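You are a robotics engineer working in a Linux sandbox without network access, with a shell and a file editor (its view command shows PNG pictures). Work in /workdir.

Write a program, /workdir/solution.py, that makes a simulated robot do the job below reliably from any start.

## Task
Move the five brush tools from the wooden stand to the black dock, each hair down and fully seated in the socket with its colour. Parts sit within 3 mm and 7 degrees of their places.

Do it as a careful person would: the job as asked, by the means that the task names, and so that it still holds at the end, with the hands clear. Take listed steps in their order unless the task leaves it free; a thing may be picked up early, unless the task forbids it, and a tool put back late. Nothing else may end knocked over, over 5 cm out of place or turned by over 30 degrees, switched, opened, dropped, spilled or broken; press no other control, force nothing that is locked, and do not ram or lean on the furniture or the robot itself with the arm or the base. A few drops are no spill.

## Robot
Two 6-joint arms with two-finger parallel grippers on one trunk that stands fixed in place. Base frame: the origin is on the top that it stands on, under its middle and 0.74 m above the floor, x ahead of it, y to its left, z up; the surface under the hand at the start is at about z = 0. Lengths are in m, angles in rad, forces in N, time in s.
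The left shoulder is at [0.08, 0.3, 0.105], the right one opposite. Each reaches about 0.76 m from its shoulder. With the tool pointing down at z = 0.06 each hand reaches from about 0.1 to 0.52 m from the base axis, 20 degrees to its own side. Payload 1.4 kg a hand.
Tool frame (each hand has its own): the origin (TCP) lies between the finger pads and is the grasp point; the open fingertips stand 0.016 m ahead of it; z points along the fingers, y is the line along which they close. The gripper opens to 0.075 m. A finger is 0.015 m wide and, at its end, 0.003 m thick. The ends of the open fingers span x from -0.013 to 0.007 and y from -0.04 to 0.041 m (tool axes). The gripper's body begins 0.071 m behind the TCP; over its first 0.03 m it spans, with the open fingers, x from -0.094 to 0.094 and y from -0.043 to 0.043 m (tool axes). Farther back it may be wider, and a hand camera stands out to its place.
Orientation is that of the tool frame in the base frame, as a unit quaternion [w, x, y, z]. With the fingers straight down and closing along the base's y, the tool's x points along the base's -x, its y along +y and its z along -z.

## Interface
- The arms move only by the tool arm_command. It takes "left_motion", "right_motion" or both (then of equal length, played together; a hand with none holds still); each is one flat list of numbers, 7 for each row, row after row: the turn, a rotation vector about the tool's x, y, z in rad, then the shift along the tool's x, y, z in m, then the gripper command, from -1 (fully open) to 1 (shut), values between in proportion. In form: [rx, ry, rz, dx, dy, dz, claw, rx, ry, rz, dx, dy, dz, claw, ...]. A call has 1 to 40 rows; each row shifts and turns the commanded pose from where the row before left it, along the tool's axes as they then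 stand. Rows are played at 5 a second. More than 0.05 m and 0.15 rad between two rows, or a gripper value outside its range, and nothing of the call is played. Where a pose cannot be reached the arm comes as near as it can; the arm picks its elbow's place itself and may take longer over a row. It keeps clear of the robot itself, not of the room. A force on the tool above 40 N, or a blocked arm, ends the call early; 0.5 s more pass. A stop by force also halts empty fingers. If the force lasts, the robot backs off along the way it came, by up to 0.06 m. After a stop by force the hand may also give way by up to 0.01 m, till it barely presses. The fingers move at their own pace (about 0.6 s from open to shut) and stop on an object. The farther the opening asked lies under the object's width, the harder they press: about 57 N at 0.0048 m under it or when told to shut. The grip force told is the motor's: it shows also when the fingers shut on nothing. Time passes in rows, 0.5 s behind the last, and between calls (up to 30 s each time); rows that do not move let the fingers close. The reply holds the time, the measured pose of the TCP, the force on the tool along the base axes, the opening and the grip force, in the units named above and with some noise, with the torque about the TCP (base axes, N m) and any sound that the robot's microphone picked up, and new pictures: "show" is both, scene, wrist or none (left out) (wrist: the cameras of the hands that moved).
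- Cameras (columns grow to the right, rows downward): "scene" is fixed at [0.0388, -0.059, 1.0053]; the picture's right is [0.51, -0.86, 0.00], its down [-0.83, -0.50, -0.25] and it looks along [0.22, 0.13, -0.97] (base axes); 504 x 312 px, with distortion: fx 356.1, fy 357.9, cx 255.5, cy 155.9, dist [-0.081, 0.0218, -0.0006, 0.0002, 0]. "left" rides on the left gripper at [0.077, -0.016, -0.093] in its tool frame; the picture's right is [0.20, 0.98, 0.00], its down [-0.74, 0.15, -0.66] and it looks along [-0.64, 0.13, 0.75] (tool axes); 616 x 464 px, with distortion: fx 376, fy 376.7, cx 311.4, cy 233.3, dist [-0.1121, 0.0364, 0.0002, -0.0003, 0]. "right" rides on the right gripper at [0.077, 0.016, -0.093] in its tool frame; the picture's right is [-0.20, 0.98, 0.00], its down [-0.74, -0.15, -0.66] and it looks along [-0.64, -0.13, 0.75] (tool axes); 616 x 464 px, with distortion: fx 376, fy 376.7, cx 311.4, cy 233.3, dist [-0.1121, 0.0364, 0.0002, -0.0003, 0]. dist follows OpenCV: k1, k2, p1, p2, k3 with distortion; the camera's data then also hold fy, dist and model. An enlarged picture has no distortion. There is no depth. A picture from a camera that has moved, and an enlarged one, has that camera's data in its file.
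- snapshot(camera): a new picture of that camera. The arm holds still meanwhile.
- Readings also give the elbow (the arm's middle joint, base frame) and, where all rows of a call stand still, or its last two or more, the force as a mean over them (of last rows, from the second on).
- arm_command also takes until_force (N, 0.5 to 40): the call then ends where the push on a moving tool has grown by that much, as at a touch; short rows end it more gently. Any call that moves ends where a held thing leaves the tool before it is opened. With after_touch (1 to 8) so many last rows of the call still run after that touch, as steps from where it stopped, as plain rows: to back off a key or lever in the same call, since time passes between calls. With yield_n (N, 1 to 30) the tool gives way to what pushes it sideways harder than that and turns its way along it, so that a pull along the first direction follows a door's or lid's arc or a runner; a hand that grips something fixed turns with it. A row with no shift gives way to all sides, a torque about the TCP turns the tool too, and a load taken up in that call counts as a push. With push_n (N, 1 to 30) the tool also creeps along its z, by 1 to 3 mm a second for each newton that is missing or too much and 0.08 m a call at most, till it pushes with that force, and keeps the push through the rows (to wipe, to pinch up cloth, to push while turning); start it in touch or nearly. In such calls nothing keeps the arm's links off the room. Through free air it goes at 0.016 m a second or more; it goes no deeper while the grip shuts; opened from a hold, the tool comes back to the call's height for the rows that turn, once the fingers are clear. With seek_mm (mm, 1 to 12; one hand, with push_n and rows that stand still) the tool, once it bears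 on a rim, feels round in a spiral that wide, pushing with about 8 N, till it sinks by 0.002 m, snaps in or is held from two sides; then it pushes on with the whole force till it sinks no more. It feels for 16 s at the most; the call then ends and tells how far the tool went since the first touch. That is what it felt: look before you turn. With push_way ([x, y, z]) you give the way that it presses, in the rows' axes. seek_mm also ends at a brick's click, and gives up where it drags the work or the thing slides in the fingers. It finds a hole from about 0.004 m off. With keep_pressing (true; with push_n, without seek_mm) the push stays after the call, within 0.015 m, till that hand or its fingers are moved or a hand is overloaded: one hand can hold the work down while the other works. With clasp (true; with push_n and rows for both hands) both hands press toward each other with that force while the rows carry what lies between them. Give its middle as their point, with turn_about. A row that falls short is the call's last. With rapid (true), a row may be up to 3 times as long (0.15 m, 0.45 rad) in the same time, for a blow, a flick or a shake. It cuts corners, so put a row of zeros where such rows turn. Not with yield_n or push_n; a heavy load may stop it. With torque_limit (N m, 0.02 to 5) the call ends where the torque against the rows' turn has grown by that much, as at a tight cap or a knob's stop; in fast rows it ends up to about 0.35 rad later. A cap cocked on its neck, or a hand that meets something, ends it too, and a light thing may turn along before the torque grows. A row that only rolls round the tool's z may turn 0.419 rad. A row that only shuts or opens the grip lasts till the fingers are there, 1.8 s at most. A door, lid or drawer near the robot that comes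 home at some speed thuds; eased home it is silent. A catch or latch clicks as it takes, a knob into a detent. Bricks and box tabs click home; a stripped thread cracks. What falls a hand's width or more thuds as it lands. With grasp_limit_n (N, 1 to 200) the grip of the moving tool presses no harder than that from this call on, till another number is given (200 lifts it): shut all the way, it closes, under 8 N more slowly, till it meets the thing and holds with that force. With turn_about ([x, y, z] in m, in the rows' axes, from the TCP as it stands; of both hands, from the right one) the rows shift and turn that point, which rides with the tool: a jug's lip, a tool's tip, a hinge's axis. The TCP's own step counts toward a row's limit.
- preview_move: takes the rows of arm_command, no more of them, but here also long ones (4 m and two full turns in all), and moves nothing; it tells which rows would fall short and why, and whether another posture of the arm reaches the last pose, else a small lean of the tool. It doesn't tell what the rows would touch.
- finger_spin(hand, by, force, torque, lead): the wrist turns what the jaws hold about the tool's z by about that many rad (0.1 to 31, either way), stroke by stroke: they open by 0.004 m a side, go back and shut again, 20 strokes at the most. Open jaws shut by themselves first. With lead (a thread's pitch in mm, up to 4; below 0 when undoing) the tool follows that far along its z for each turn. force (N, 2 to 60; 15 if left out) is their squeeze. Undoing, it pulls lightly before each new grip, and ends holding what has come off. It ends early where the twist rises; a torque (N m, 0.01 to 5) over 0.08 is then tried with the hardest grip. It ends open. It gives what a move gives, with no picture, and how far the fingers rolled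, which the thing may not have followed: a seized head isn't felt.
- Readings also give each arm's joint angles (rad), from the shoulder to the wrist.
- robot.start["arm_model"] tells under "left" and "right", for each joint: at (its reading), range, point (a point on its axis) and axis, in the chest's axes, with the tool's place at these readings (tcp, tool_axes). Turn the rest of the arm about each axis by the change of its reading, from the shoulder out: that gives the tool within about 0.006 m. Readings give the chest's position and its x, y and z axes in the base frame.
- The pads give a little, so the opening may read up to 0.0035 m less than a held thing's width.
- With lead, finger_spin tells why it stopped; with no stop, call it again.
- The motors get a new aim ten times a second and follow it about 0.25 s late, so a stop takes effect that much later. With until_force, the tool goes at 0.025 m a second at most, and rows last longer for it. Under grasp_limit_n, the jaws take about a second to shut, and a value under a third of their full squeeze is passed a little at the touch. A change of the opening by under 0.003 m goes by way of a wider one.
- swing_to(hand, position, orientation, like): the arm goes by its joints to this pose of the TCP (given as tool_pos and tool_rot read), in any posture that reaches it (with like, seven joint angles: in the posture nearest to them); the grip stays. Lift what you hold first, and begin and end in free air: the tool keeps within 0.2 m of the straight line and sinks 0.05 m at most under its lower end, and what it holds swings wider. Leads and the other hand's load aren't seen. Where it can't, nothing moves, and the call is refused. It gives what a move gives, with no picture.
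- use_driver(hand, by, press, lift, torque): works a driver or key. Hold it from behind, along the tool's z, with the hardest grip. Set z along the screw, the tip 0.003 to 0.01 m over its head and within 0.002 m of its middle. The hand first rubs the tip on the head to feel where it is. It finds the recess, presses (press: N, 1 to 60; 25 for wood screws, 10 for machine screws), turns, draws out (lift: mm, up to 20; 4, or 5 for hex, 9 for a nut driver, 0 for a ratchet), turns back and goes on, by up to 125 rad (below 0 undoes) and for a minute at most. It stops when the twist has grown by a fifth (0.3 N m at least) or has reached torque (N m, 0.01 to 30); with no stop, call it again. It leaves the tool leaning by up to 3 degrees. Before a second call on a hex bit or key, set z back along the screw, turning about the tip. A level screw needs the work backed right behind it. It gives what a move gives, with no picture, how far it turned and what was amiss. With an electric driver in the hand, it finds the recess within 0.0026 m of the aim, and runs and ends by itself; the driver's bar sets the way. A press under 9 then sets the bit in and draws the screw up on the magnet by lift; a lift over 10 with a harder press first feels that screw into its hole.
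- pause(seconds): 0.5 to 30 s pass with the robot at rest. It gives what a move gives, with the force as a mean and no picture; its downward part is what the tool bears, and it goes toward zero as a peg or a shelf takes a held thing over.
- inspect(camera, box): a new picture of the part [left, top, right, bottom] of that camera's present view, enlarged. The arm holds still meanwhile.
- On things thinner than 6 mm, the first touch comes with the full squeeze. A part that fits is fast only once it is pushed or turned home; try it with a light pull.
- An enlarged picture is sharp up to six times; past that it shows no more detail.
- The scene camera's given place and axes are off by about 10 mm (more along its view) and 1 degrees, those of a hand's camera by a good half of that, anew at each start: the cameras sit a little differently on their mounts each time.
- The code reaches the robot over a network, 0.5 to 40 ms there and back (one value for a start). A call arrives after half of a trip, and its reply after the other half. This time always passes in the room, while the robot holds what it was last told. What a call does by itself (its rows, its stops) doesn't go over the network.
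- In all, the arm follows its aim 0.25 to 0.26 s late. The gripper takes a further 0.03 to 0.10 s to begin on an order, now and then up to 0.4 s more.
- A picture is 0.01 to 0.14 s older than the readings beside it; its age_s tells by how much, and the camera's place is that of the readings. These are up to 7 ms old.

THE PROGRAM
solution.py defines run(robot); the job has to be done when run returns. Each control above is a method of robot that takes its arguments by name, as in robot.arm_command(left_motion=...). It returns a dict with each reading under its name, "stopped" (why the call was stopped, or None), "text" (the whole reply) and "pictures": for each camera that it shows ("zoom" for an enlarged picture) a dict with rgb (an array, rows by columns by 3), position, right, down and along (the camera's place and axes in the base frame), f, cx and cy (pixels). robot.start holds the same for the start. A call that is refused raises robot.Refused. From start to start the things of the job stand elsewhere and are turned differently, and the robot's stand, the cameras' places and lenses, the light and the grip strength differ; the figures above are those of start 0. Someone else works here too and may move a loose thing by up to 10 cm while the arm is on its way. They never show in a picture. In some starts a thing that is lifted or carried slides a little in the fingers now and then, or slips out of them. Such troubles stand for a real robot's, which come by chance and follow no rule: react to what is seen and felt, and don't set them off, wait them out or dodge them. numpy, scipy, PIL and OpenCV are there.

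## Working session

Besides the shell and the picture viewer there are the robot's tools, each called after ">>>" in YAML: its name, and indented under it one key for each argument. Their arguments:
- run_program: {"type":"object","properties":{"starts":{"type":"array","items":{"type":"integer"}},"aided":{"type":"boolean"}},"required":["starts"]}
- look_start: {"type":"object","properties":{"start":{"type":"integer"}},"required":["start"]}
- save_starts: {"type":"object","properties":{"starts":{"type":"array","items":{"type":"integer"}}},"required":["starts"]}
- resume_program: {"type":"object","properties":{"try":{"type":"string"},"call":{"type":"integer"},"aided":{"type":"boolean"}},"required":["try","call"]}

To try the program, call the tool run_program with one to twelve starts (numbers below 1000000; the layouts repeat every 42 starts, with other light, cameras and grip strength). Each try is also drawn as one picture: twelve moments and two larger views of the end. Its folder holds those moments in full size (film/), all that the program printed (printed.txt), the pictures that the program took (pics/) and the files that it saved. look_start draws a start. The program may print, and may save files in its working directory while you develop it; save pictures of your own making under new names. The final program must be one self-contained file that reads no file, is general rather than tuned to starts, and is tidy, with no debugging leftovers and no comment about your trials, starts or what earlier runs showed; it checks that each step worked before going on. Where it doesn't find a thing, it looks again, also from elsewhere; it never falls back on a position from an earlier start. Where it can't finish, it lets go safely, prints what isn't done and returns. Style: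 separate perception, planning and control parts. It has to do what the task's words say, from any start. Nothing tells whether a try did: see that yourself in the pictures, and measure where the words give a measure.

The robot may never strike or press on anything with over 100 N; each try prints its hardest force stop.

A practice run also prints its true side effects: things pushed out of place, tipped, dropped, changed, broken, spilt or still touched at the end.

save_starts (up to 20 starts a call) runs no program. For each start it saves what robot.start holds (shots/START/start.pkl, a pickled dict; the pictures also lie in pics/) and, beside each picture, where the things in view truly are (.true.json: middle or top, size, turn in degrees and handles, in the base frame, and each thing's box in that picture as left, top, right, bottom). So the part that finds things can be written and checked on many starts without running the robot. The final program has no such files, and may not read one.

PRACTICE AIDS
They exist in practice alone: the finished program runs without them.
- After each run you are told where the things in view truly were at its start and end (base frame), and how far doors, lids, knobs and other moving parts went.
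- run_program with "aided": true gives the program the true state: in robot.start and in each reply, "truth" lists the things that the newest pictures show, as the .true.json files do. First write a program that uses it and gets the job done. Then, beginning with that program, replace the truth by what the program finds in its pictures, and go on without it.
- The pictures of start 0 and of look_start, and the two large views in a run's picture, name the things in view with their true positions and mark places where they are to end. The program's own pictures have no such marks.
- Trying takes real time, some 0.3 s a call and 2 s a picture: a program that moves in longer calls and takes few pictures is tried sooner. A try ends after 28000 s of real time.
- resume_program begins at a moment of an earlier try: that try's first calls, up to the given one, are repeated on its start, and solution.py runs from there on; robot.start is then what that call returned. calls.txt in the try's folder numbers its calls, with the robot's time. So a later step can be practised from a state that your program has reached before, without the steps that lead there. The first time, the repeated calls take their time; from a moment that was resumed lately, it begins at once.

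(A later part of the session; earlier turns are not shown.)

View /workdir/tmp/m0.png

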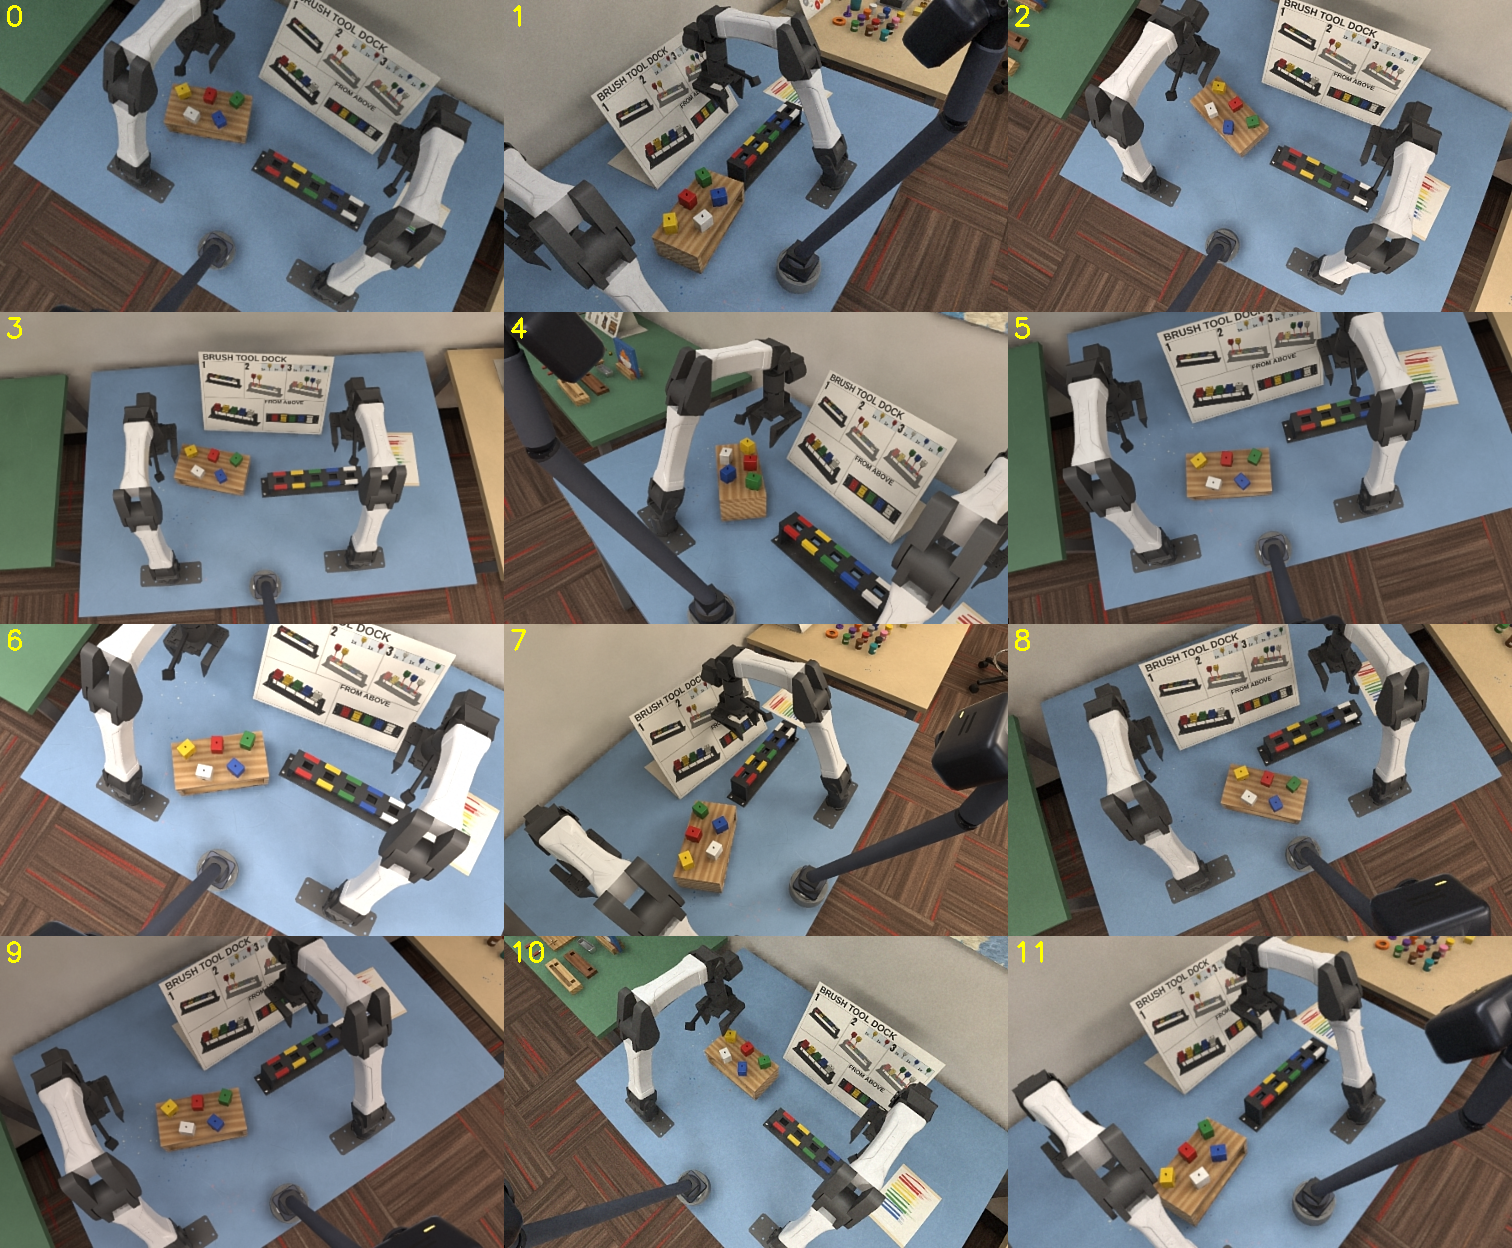

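View /workdir/tmp/m1.png

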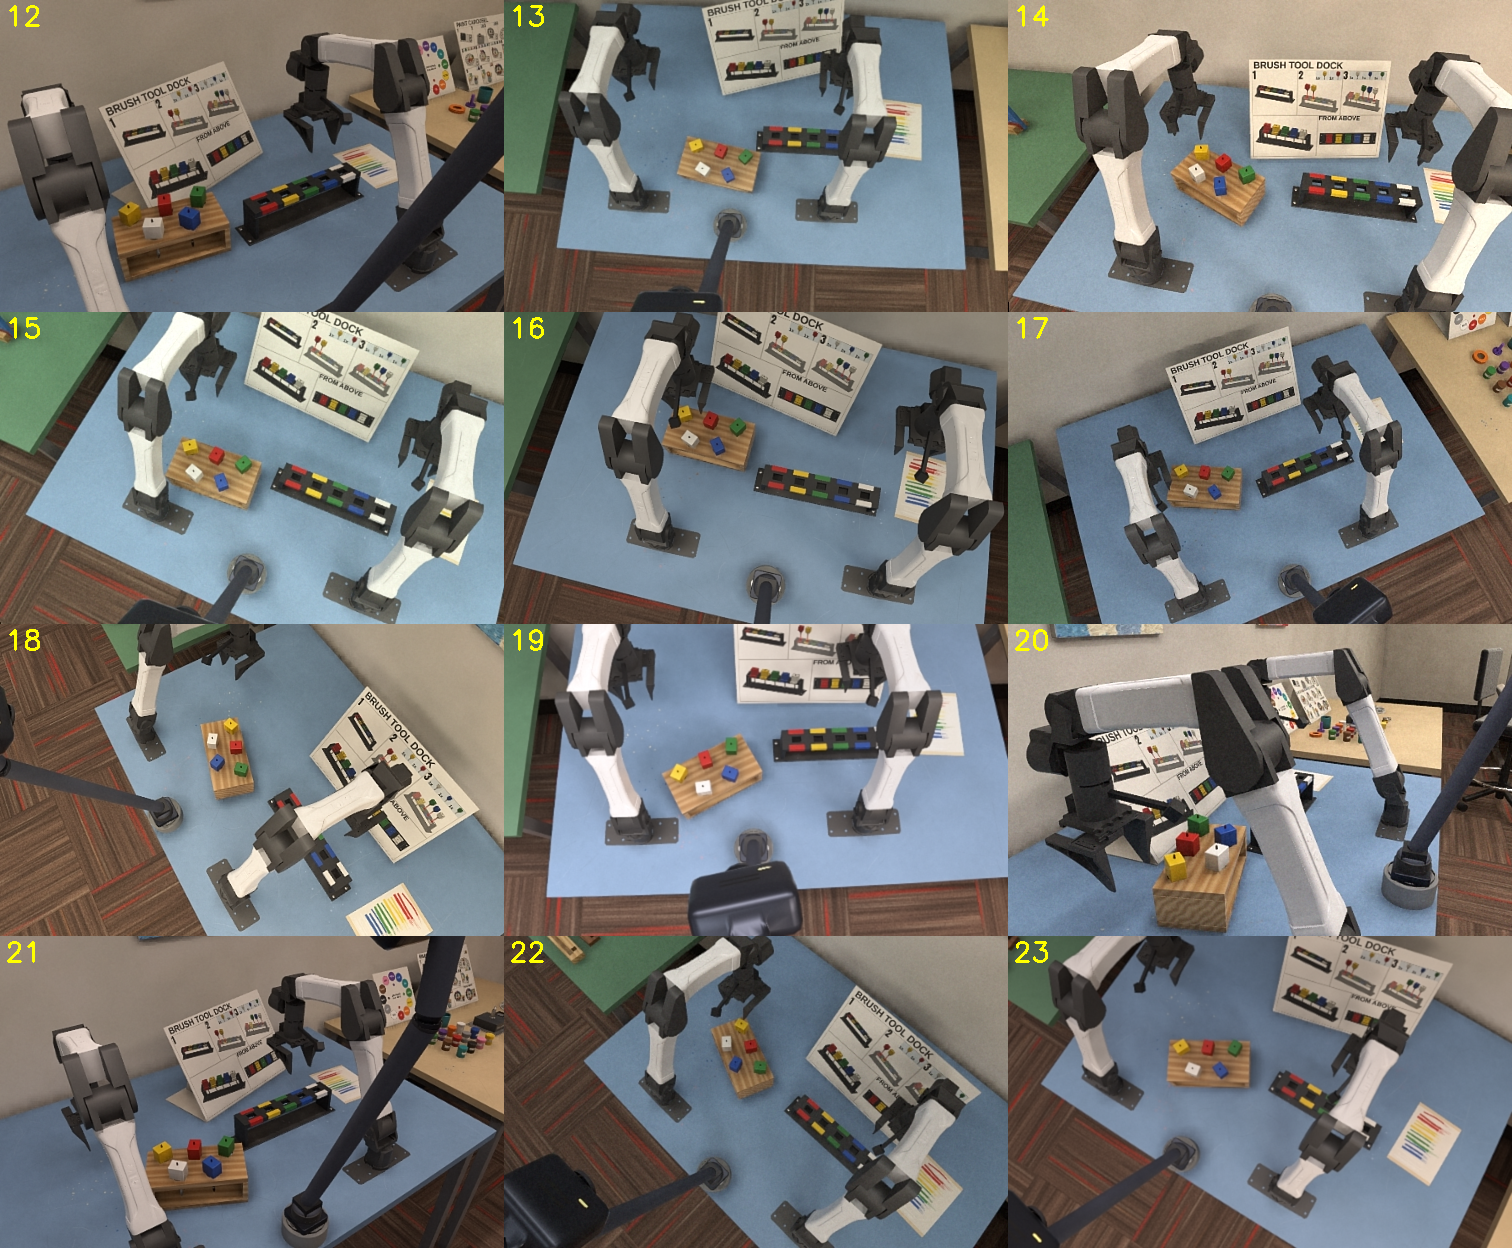

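View /workdir/tmp/m2.png

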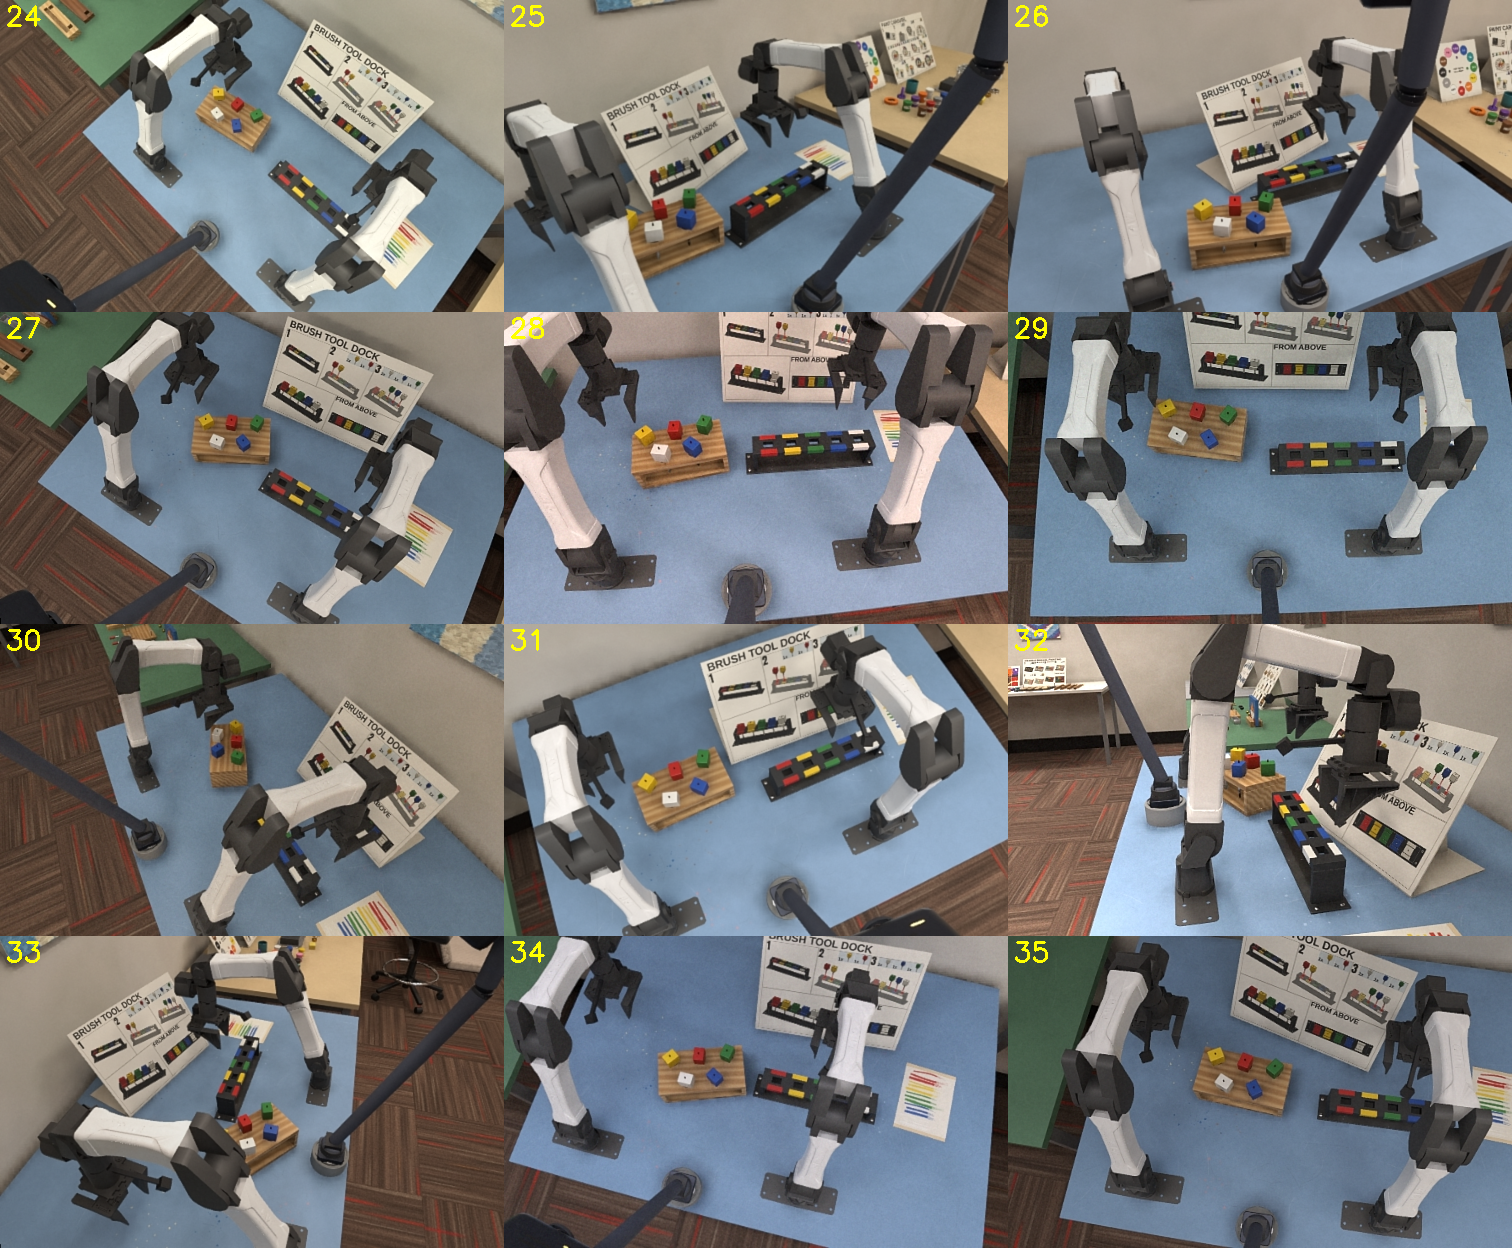

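View /workdir/tmp/m3.png

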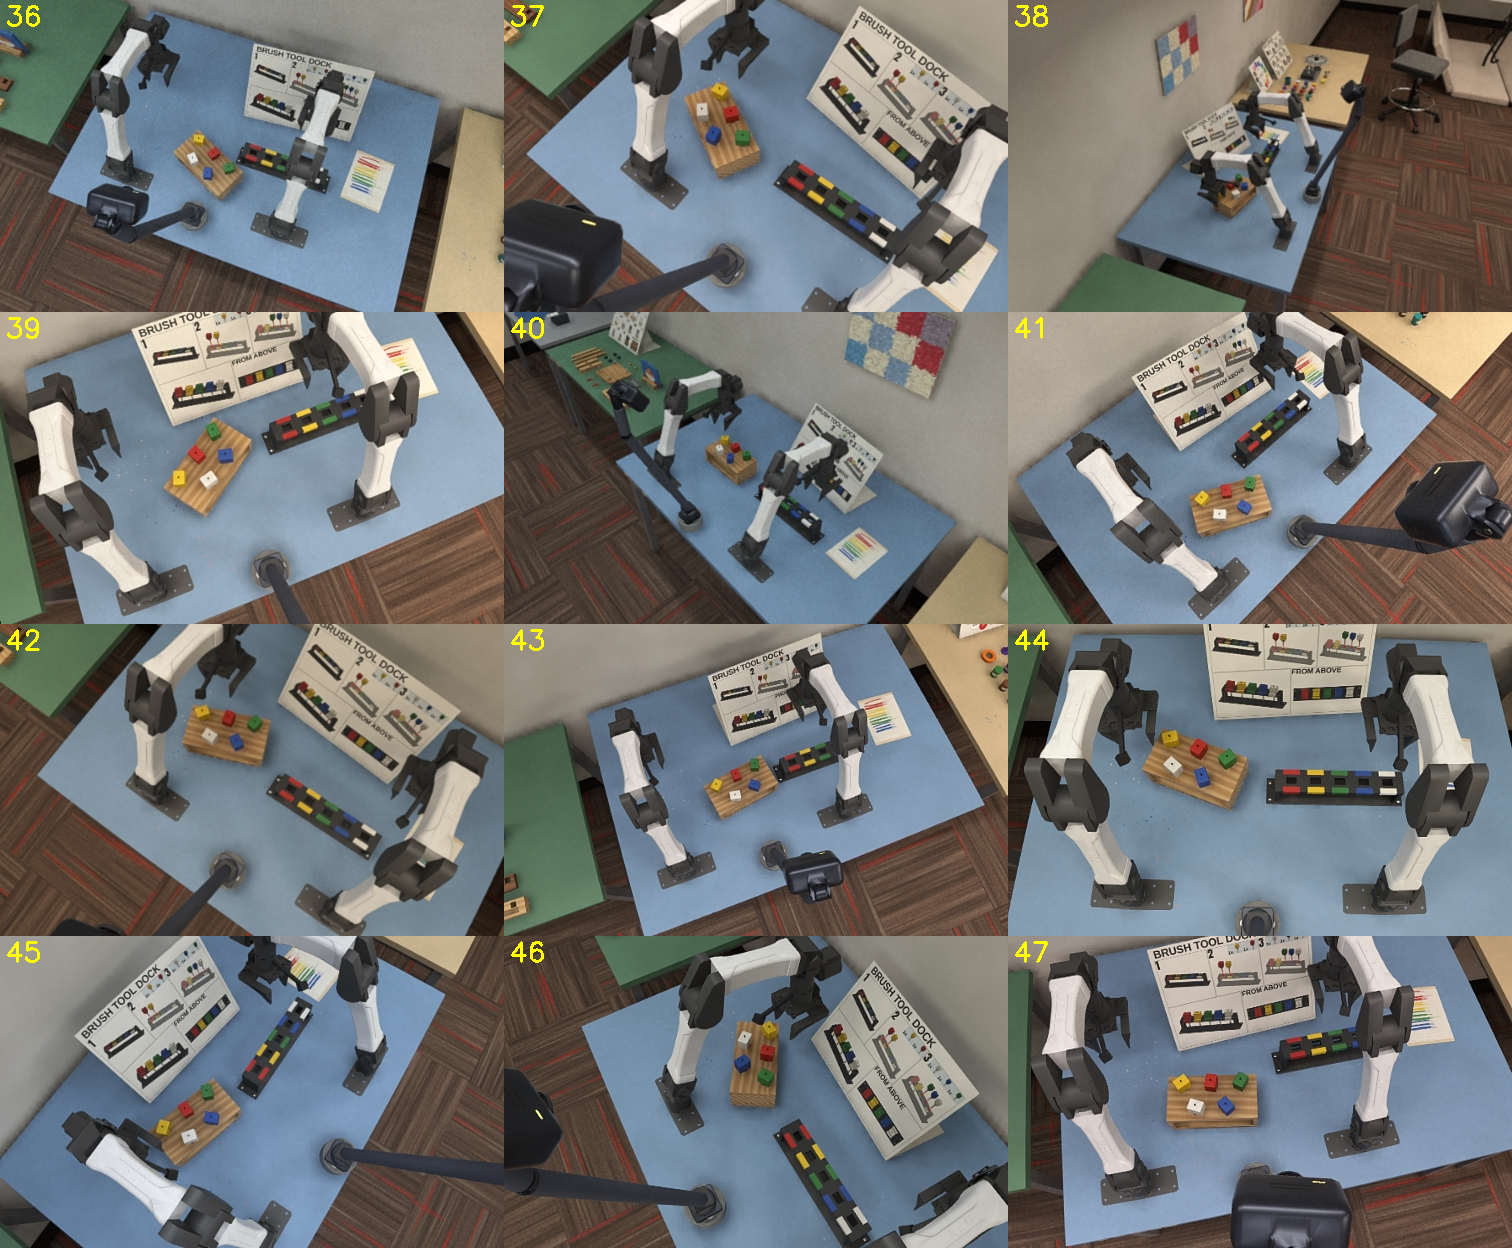

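```bash
cd /workdir; cat > dev/rel.py <<'E'
import json,numpy as np
for i in range(44):
    t=json.load(open(f'shots/{i}/pics/000_scene.true.json'))['things']
    d={x['name']:x for x in t}
    s=d['drying stand'];a=np.radians(s['yaw']);R=np.array([[np.cos(a),np.sin(a)],[-np.sin(a),np.cos(a)]])
    out=[]
    for c in ['yellow','red','green','white','blue']:
        b=d.get(c+' brush tool')
        if b is None: out.append('-');continue
        p=R@(np.array(b['centre'][:2])-s['centre'][:2])
        out.append('%6.1f %6.1f %4d'%(p[0]*1e3,p[1]*1e3,(b['yaw']-s['yaw']+90)%180-90))
    print(i,' | '.join(out), [k for k in d if 'brush' not in k])
E
python3 dev/rel.py
cat > solution.py <<'E'
def run(robot):
    robot.inspect(camera="scene", box=[235,55,385,165])
    robot.inspect(camera="scene", box=[245,105,320,160])
    robot.inspect(camera="scene", box=[310,105,385,160])
    robot.inspect(camera="scene", box=[300,55,385,115])
    robot.inspect(camera="scene", box=[160,135,270,230])
    robot.inspect(camera="scene", box=[275,160,425,230])
E
```

```text
0  -76.4   32.5   35 |   -0.5   32.3   80 |   74.6   32.4   60 |  -37.8  -31.5  -20 |   37.2  -31.4  -50 ['drying stand', 'leaflet']
1  -75.5   32.6   35 |   -0.5   31.6   80 |   74.6   31.5   60 |  -38.1  -31.9  -20 |   36.8  -32.9  -50 ['leaflet', 'drying stand']
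2  -75.2   31.2   35 |   -0.9   31.6   80 |   74.4   32.4   60 |  -38.4  -32.0  -20 |   37.3  -32.2  -50 ['drying stand', 'leaflet']
3  -75.0   32.7   35 |    0.7   32.3   80 |   75.1   32.6   60 |  -37.1  -31.7  -20 |   37.4  -31.4  -50 ['drying stand', 'leaflet']
4  -74.8   32.5   35 |    0.9   31.6   80 |   75.3   31.0   60 |  -37.8  -31.7  -20 |   37.9  -32.6  -50 ['drying stand', 'leaflet']
5  -75.0   32.7   35 |    0.1   31.4   80 |   75.1   31.1   60 |  -38.4  -32.4  -20 |   36.6  -32.7  -50 ['leaflet', 'drying stand']
6  -74.5   32.4   35 |    0.5   32.2   80 |   75.5   32.0   60 |  -37.7  -31.7  -20 |   37.3  -31.9  -50 ['drying stand', 'leaflet']
7  -75.5   32.4   35 |    0.1   32.2   80 |   75.3   31.2   60 |  -37.7  -31.7  -20 |   37.4  -32.7  -50 ['leaflet', 'drying stand']
8  -74.7   32.6   35 |    0.3   32.8   80 |   75.3   33.0   60 |  -37.3  -31.9  -20 |   37.7  -31.7  -50 ['leaflet', 'drying stand']
9  -74.6   32.4   35 |    0.1   32.0   80 |   74.7   31.5   60 |  -37.4  -31.7  -20 |   37.3  -32.2  -50 ['leaflet', 'drying stand']
10  -74.5   31.3   35 |    0.6   32.0   80 |   75.6   32.7   60 |  -36.6  -32.4  -20 |   38.5  -31.7  -50 ['drying stand', 'leaflet']
11  -74.7   31.4   35 |   -0.5   31.6   80 |   74.8   32.5   60 |  -37.3  -33.0  -20 |   38.0  -32.1  -50 ['leaflet', 'drying stand']
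12  -74.5   32.2   35 |    0.2   31.3   80 |   75.7   31.5   60 |  -37.3  -32.8  -20 |   38.3  -32.6  -50 ['drying stand', 'leaflet']
13  -75.6   31.3   35 |   -0.6   32.4   80 |   74.5   32.4   60 |  -38.0  -32.1  -20 |   37.1  -32.0  -50 ['leaflet', 'drying stand']
14  -74.6   32.4   35 |   -0.1   32.3   80 |   75.3   32.6   60 |  -36.7  -32.1  -20 |   37.8  -32.2  -50 ['drying stand', 'leaflet']
15  -74.9   32.3   35 |    0.2   32.1   80 |   74.4   31.9   60 |  -38.3  -31.4  -20 |   36.9  -31.6  -50 ['drying stand', 'leaflet']
16  -75.7   31.1   35 |   -0.7   32.0   80 |   74.4   31.9   60 |  -37.3  -33.0  -20 |   37.7  -32.1  -50 ['drying stand', 'leaflet']
17  -74.3   31.6   35 |    0.4   32.2   80 |   75.6   31.9   60 |  -37.1  -31.6  -20 |   37.1  -32.3  -50 ['drying stand', 'leaflet']
18  -74.4   31.6   35 |    0.2   31.6   80 |   75.8   32.0   60 |  -36.9  -32.0  -20 |   37.7  -31.9  -50 ['leaflet', 'drying stand']
19  -74.9   31.4   35 |    0.2   31.3   80 |   75.4   31.2   60 |  -37.8  -32.4  -20 |   37.3  -32.5  -50 ['leaflet', 'drying stand']
20  -74.6   32.6   35 |    0.1   32.6   80 |   75.3   31.2   60 |  -37.7  -31.9  -20 |   36.9  -32.0  -50 ['drying stand', 'leaflet']
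21  -74.7   32.5   35 |    0.4   32.2   80 |   75.6   31.9   60 |  -37.1  -31.6  -20 |   37.1  -32.3  -50 ['drying stand', 'leaflet']
22  -74.6   32.4   35 |   -0.7   32.3   80 |   74.6   31.6   60 |  -37.8  -31.3  -20 |   37.4  -31.9  -50 ['drying stand', 'leaflet']
23  -74.6   32.7   35 |    0.1   32.2   80 |   74.9   31.8   60 |  -37.7  -31.3  -20 |   37.1  -31.8  -50 ['leaflet', 'drying stand']
24  -74.1   32.7   35 |    0.0   31.6   80 |   75.3   31.2   60 |  -37.7  -31.4  -20 |   37.4  -32.7  -50 ['drying stand', 'leaflet']
25  -74.6   31.5   35 |    0.5   31.6   80 |   75.7   31.6   60 |  -37.0  -31.9  -20 |   37.1  -32.0  -50 ['drying stand', 'leaflet']
26  -74.5   32.4   35 |    0.8   32.7   80 |   75.3   32.0   60 |  -37.6  -31.8  -20 |   37.7  -31.4  -50 ['leaflet', 'drying stand']
27  -75.2   31.4   35 |   -0.4   32.2   80 |   74.8   31.7   60 |  -37.2  -32.0  -20 |   37.1  -32.0  -50 ['drying stand', 'leaflet']
28  -74.9   32.1   35 |    0.1   32.4   80 |   74.9   31.7   60 |  -37.6  -32.5  -20 |   37.4  -32.3  -50 ['drying stand', 'leaflet']
29  -75.2   31.8   35 |   -0.5   32.2   80 |   74.3   31.7   60 |  -38.0  -31.6  -20 |   36.8  -32.2  -50 ['drying stand', 'leaflet']
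30  -74.6   32.4   35 |    0.1   31.8   80 |   75.3   32.4   60 |  -37.2  -31.9  -20 |   37.1  -31.7  -50 ['drying stand', 'leaflet']
31  -74.9   31.6   35 |    0.1   32.0   80 |   75.2   32.4   60 |  -37.1  -31.7  -20 |   37.9  -31.3  -50 ['leaflet', 'drying stand']
32  -75.0   30.7   35 |    0.3   31.4   80 |   75.5   32.0   60 |  -37.8  -32.8  -20 |   37.4  -32.2  -50 ['leaflet', 'drying stand']
33 - |   -0.2   32.0   80 |   75.2   32.6   60 |  -36.8  -32.4  -20 |   38.6  -31.8  -50 ['leaflet', 'drying stand']
34  -75.3   32.7   35 |   -0.1   32.0   80 |   75.2   31.2   60 |  -38.2  -31.9  -20 |   37.1  -32.6  -50 ['leaflet', 'drying stand']
35  -75.0   31.6   35 |    0.2   32.1   80 |   75.4   32.7   60 |  -37.3  -32.4  -20 |   37.9  -31.8  -50 ['drying stand', 'leaflet']
36  -74.6   32.4   35 |    0.1   31.8   80 |   75.7   31.5   60 |  -37.2  -31.9  -20 |   37.5  -32.6  -50 ['leaflet', 'drying stand']
37  -75.1   32.6   35 |   -0.4   32.6   80 |   74.8   31.8   60 |  -37.7  -31.4  -20 |   37.0  -31.3  -50 ['drying stand', 'leaflet']
38  -75.7   31.5   35 |   -0.3   32.0   80 |   75.1   32.6   60 |  -36.8  -32.6  -20 |   37.7  -32.4  -50 ['drying stand', 'leaflet']
39  -75.9   31.7   35 |   -0.7   31.4   80 |   74.3   32.5   60 |  -37.9  -31.8  -20 |   37.3  -32.0  -50 ['leaflet', 'drying stand']
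40  -75.4   32.3   35 |   -0.4   32.0   80 |   74.6   31.7   60 |  -37.6  -31.3  -20 |   37.5  -31.7  -50 ['drying stand', 'leaflet']
41  -75.7   32.1   35 |   -0.1   32.2   80 |   74.1   32.8   60 |  -37.9  -31.8  -20 |   37.7  -31.7  -50 ['leaflet', 'drying stand']
42  -75.5   32.2   35 |   -0.5   32.3   80 |   74.6   32.4   60 |  -37.8  -31.5  -20 |   37.2  -31.4  -50 ['drying stand', 'leaflet']
43  -75.5   32.6   35 |   -0.5   31.6   80 |   74.6   31.5   60 |  -38.1  -31.9  -20 |   36.8  -32.9  -50 ['leaflet', 'drying stand']
```

>>> run_program:
  starts: [14]
  aided: true

```text
start 14: the program ran to its end; ended at 0 s after 6 calls; force stops 0; side effects: none; picture: runs/005_start14/film.png
truly, at the start (base frame, m): yellow brush tool middle [0.363, 0.249, 0.071], turned -77.0 degrees; blue brush tool middle [0.261, 0.169, 0.071], turned -162.0 degrees; red brush tool middle [0.335, 0.18, 0.071], turned -32.0 degrees; white brush tool middle [0.289, 0.238, 0.071], turned -132.0 degrees; green brush tool middle [0.307, 0.11, 0.071], turned -52.0 degrees; drying stand middle [0.305, 0.192, 0.041], turned -112.0 degrees; leaflet middle [0.573, -0.062, 0.133], turned -80.0 degrees
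truly, at the end (base frame, m): yellow brush tool middle [0.363, 0.249, 0.071], turned -77.0 degrees; blue brush tool middle [0.261, 0.169, 0.071], turned -162.0 degrees; red brush tool middle [0.335, 0.18, 0.071], turned -32.0 degrees; white brush tool middle [0.289, 0.238, 0.071], turned -132.0 degrees; green brush tool middle [0.307, 0.11, 0.071], turned -52.0 degrees; drying stand middle [0.305, 0.192, 0.041], turned -112.0 degrees; leaflet middle [0.573, -0.062, 0.133], turned -80.0 degrees
```

```bash
cd /workdir; ls -R runs/005_start14 | head -50; cat runs/005_start14/calls.txt; cat runs/005_start14/pics/001*.json; python3 -c "
import cv2,glob
for f in sorted(glob.glob('runs/005_start14/pics/*zoom*.png')): print(f,cv2.imread(f).shape)"
```

```text
runs/005_start14:
calls.txt
film
film.png
pics
printed.txt
solution.py

runs/005_start14/film:
00_0s.png
01_0s.png
02_0s.png
03_0s.png
04_0s.png
05_0s.png
06_0s.png
07_0s.png
08_0s.png
09_0s.png
10_0s.png
11_0s.png

runs/005_start14/pics:
000_left.json
000_left.png
000_right.json
000_right.png
000_scene.json
000_scene.png
001_zoom.json
001_zoom.png
002_zoom.json
002_zoom.png
003_zoom.json
003_zoom.png
004_zoom.json
004_zoom.png
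005_zoom.json
005_zoom.png
006_zoom.json
006_zoom.png
1 0.0 s inspect
2 0.0 s inspect
3 0.0 s inspect
4 0.1 s inspect
5 0.1 s inspect
6 0.1 s inspect
{"position": [-0.0744, 0.0133, 0.6294], "right": [0.1532, -0.9882, 0.0], "down": [-0.7584, -0.1175, -0.6412], "along": [0.6336, 0.0982, -0.7674], "f": 712.5, "cx": 95.4, "cy": 286.8, "age_s": 0.08}runs/005_start14/pics/001_zoom.png (313, 504, 3)
runs/005_start14/pics/002_zoom.png (313, 504, 3)
runs/005_start14/pics/003_zoom.png (313, 504, 3)
runs/005_start14/pics/004_zoom.png (313, 504, 3)
runs/005_start14/pics/005_zoom.png (313, 504, 3)
runs/005_start14/pics/006_zoom.png (313, 504, 3)
```

View /workdir/runs/005_start14/film.png

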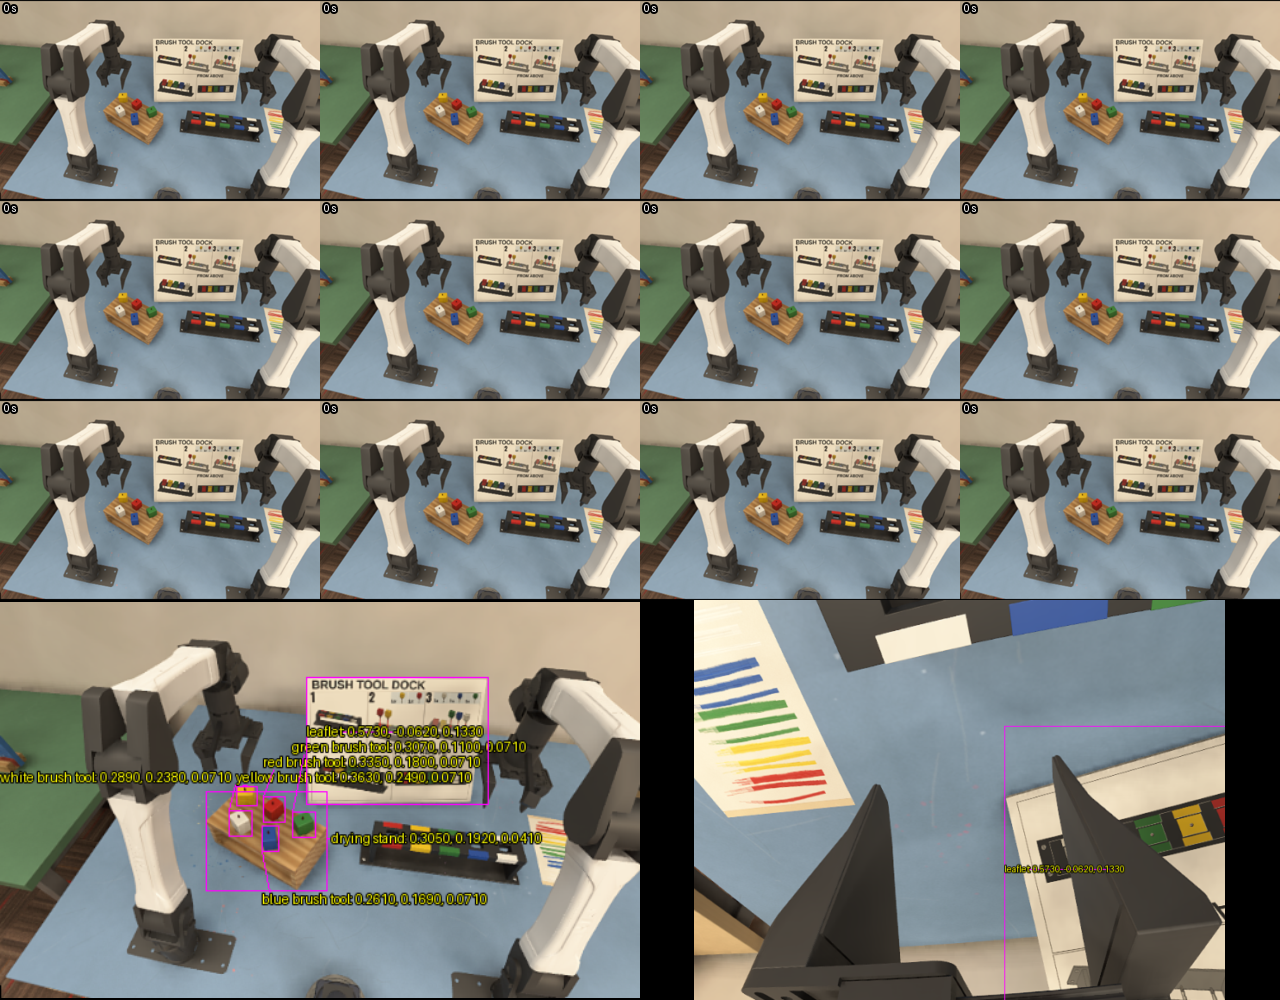

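```bash
cd /workdir; cat > dev/grid.py <<'E'
import sys,cv2,numpy as np
out,cols,scale=sys.argv[1],int(sys.argv[2]),float(sys.argv[3])
ims=[cv2.imread(f) for f in sys.argv[4:]]
h=max(i.shape[0] for i in ims);w=max(i.shape[1] for i in ims)
L=[]
for f,i in zip(sys.argv[4:],ims):
    c=np.zeros((h,w,3),np.uint8);c[:i.shape[0],:i.shape[1]]=i
    c=cv2.resize(c,None,fx=scale,fy=scale,interpolation=cv2.INTER_CUBIC if scale>1 else cv2.INTER_AREA)
    cv2.putText(c,f.split('/')[-1][:-4],(3,14),0,0.5,(255,0,255),1)
    L.append(c)
while len(L)%cols: L.append(np.zeros_like(L[0]))
cv2.imwrite(out,np.vstack([np.hstack(L[r:r+cols]) for r in range(0,len(L),cols)]))
E
python3 dev/grid.py tmp/g.png 2 1.5 runs/005_start14/pics/*zoom.png
```

```text
(no output)
```

View /workdir/tmp/g.png

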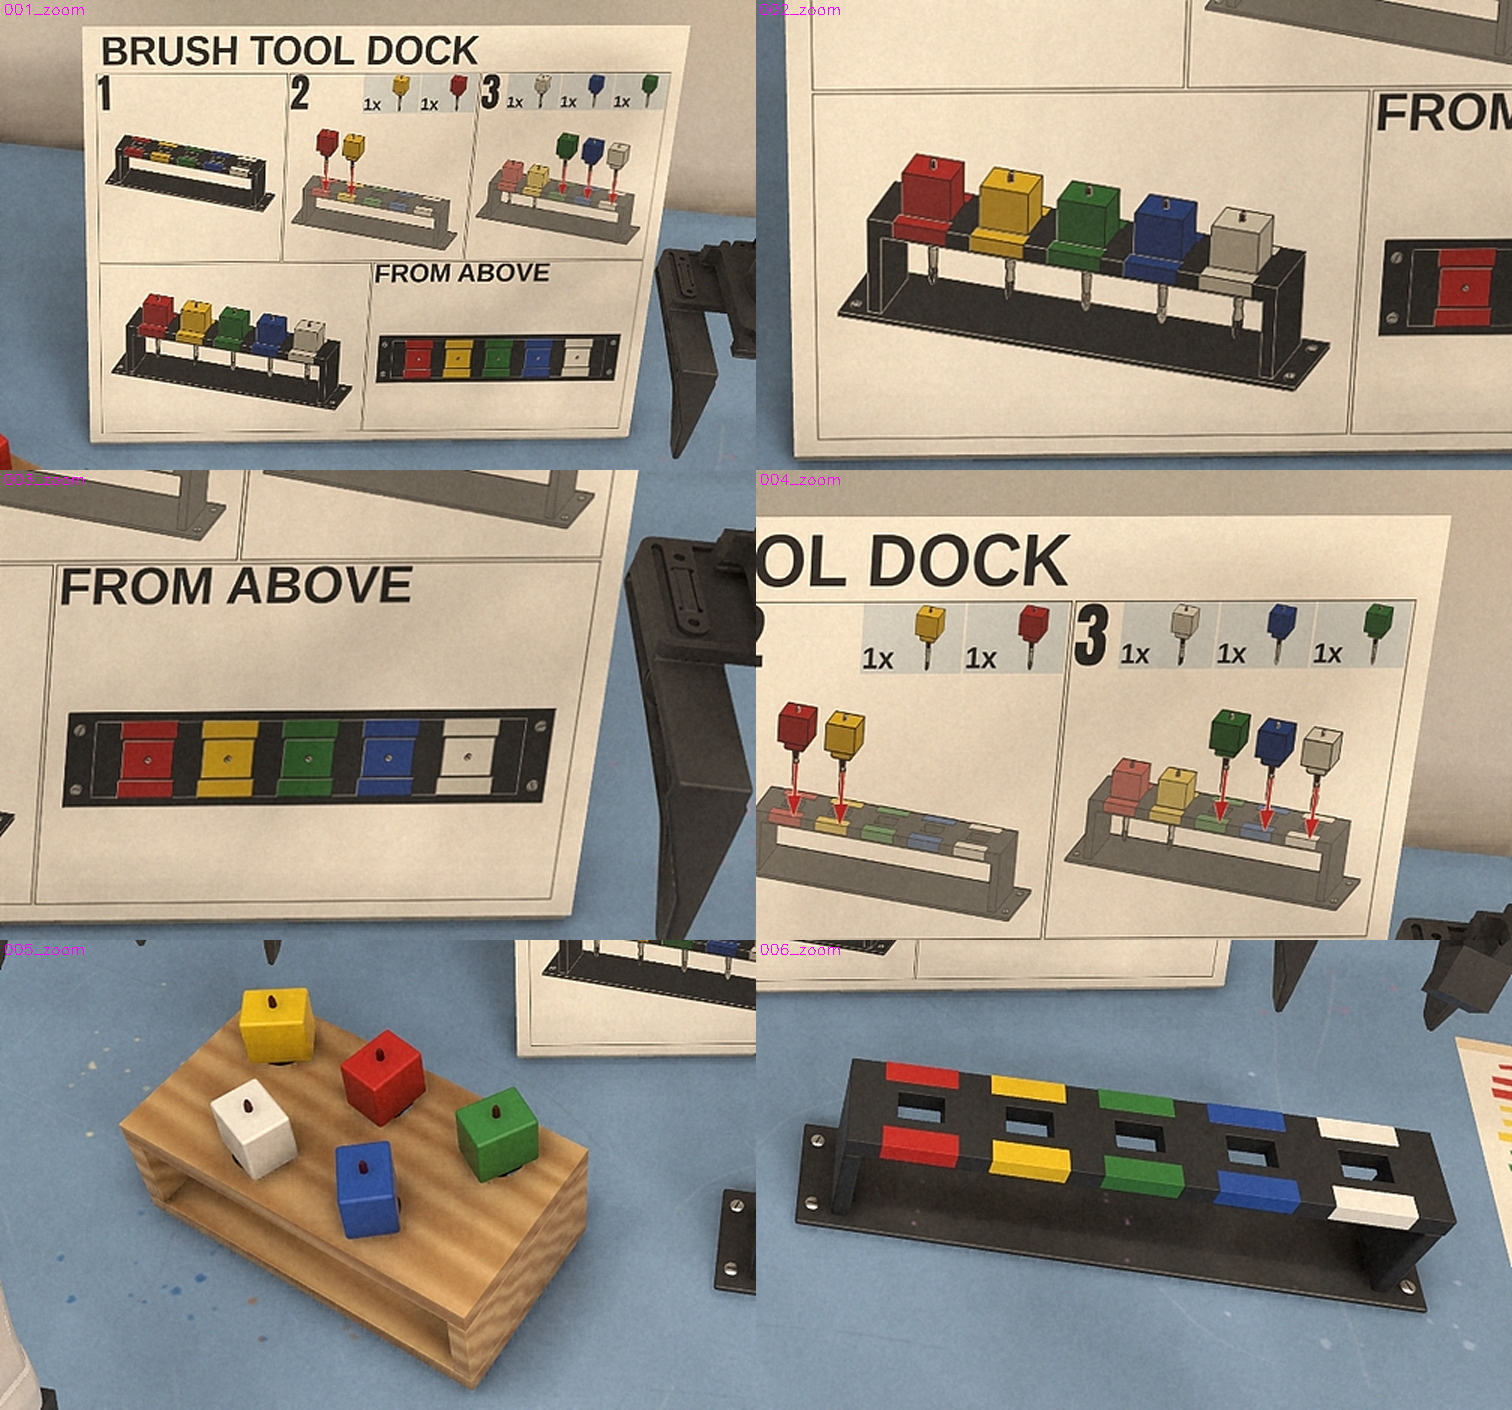

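```bash
cd /workdir; cat > dev/kin.py <<'E'
import numpy as np
from scipy.spatial.transform import Rotation as Rot
def quat_mat(q): return Rot.from_quat([q[1],q[2],q[3],q[0]]).as_matrix()
def mat_quat(R):
    x,y,z,w=Rot.from_matrix(R).as_quat(); return [float(w),float(x),float(y),float(z)]
def rv(v): return Rot.from_rotvec(v).as_matrix()
def logr(R): return Rot.from_matrix(R).as_rotvec()
def T(R,p):
    M=np.eye(4);M[:3,:3]=R;M[:3,3]=p;return M
def axrot(a,t):
    K=np.array([[0,-a[2],a[1]],[a[2],0,-a[0]],[-a[1],a[0],0]])
    return np.eye(3)+np.sin(t)*K+(1-np.cos(t))*K@K
class Kin:
    def __init__(s,start,side):
        m=start['arm_model'][side];idx=[0,1,3,4,5,6];s.idx=idx
        c=np.array(start['chest position'])
        s.at=np.array(m['at'])[idx];s.rng=np.array(m['range'])[idx]
        s.pt=np.array(m['point'])[idx]+c;s.ax=np.array(m['axis'])[idx];s.ax/=np.linalg.norm(s.ax,axis=1)[:,None]
        U,_,V=np.linalg.svd(np.array(m['tool_axes']).T)
        s.T0=T(U@V,np.array(m['tcp'])+c)
    def fk(s,q,full=False):
        M=np.eye(4);P=[];A=[]
        for i in range(6):
            P.append(M[:3,:3]@s.pt[i]+M[:3,3]);A.append(M[:3,:3]@s.ax[i])
            R=axrot(s.ax[i],q[i]-s.at[i]);M=M@T(R,s.pt[i]-R@s.pt[i])
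        M=M@s.T0
        return (M,np.array(P),np.array(A)) if full else M
    def ik(s,G,q=None,it=40):
        q=np.array(s.at if q is None else q,float)
        for _ in range(it):
            M,P,A=s.fk(q,True)
            e=np.r_[G[:3,3]-M[:3,3],0.3*logr(G[:3,:3]@M[:3,:3].T)]
            if np.abs(e).max()<2e-4: return q,True
            J=np.vstack([np.cross(A,M[:3,3]-P).T,0.3*A.T])
            d=np.linalg.solve(J.T@J+1e-4*np.eye(6),J.T@e);d*=min(1,0.4/np.abs(d).max())
            q=np.clip(q+d,s.rng[:,0],s.rng[:,1])
        return q,False
def pose(p,head,tilt):
    """tool leaning by tilt toward heading"""
    R=rv([0,0,head])@rv([0,-tilt,0])@np.diag([-1.,1,-1])
    return T(R,p)
E
cat > solution.py <<'E'
import sys,os,time,pickle
print(os.getcwd(), os.listdir('.'))
sys.path.insert(0,'/workdir/dev')
from kin import *
def meas(r,s): return T(quat_mat(r[s+'_tool_rot']),r[s+'_tool_pos'])
def rows(A,B,g,step=0.02,ast=0.08):
    n=int(max(1,np.ceil(np.linalg.norm(B[:3,3]-A[:3,3])/step),np.ceil(np.linalg.norm(logr(A[:3,:3].T@B[:3,:3]))/ast)))
    w=logr(A[:3,:3].T@B[:3,:3]);out=[];C=A
    for i in range(1,n+1):
        N=T(A[:3,:3]@rv(w*i/n),A[:3,3]+(B[:3,3]-A[:3,3])*i/n)
        D=np.linalg.inv(C)@N;out+=list(logr(D[:3,:3]))+list(D[:3,3])+[g];C=N
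    return [float(x) for x in out]
def run(robot):
    r=robot.start
    print([m for m in dir(robot) if not m.startswith('_')])
    K=Kin(r,'right');C=meas(r,'right')
    def go(B,g=-1,**kw):
        nonlocal C
        t=time.time()
        r=robot.arm_command(right_motion=rows(C,B,g),**kw);C=B
        M=meas(r,'right');q=np.array(r['right_joint angles'])[K.idx];F=K.fk(q)
        print('t',r['t'],'err',np.round((M[:3,3]-B[:3,3])*1e3,1),np.round(np.degrees(logr(M[:3,:3]@B[:3,:3].T)),2),'fk',np.round((F[:3,3]-M[:3,3])*1e3,1),'dq',np.round(np.degrees(q-K.ik(B,q)[0]),2),r['right_wrist_force'],r['stopped'],round(time.time()-t,2))
        return r
    r=go(pose([0.35,-0.3,0.2],0,0.5),show='both');print(r['text'])
    for i in range(3): go(C)
    for i in range(6): go(T(C[:3,:3],C[:3,3]+[0,0,0.002]))
    for i in range(6): go(T(C[:3,:3],C[:3,3]+[0,0,-0.002]))
    for i in range(6): go(T(C[:3,:3],C[:3,3]+[0,0.002,0]))
    for i in range(6): go(T(C[:3,:3],C[:3,3]+[0,-0.002,0]))
    for i in range(6): go(T(C[:3,:3],C[:3,3]+[0.002,0,0]))
    for i in range(6): go(T(C[:3,:3],C[:3,3]+[-0.002,0,0]))
    def shot():
        r=robot.snapshot(camera='scene');p=r['pictures']['scene']
        d=(C@[0,0,-0.08,1])[:3]-p['position'];u=p['cx']+p['f']*(d@p['right'])/(d@p['along']);v=p['cy']+p['f']*(d@p['down'])/(d@p['along'])
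        robot.inspect(camera='scene',box=[int(max(0,u-95)),int(max(0,v-60)),int(min(504,u+95)),int(min(312,v+60))])
    go(pose([0.3,-0.05,0.25],0.6,0.6),show='both');shot()
    go(pose([0.3,-0.05,0.25],1.57,0.6),show='both');shot()
    go(pose([0.3,-0.05,0.25],1.57,0.6),g=1,show='both');shot()
    go(pose([0.3,0.0,0.27],1.57,1.5),show='both');shot()
    go(pose([0.3,0.0,0.27],1.57,1.5)@T(rv([0,0,1.57]),[0,0,0]),show='both');shot()
    go(pose([0.3,0.0,0.27],1.57,1.5)@T(rv([0,0,-1.57]),[0,0,0]),show='both');shot()
E
```

```text
(no output)
```

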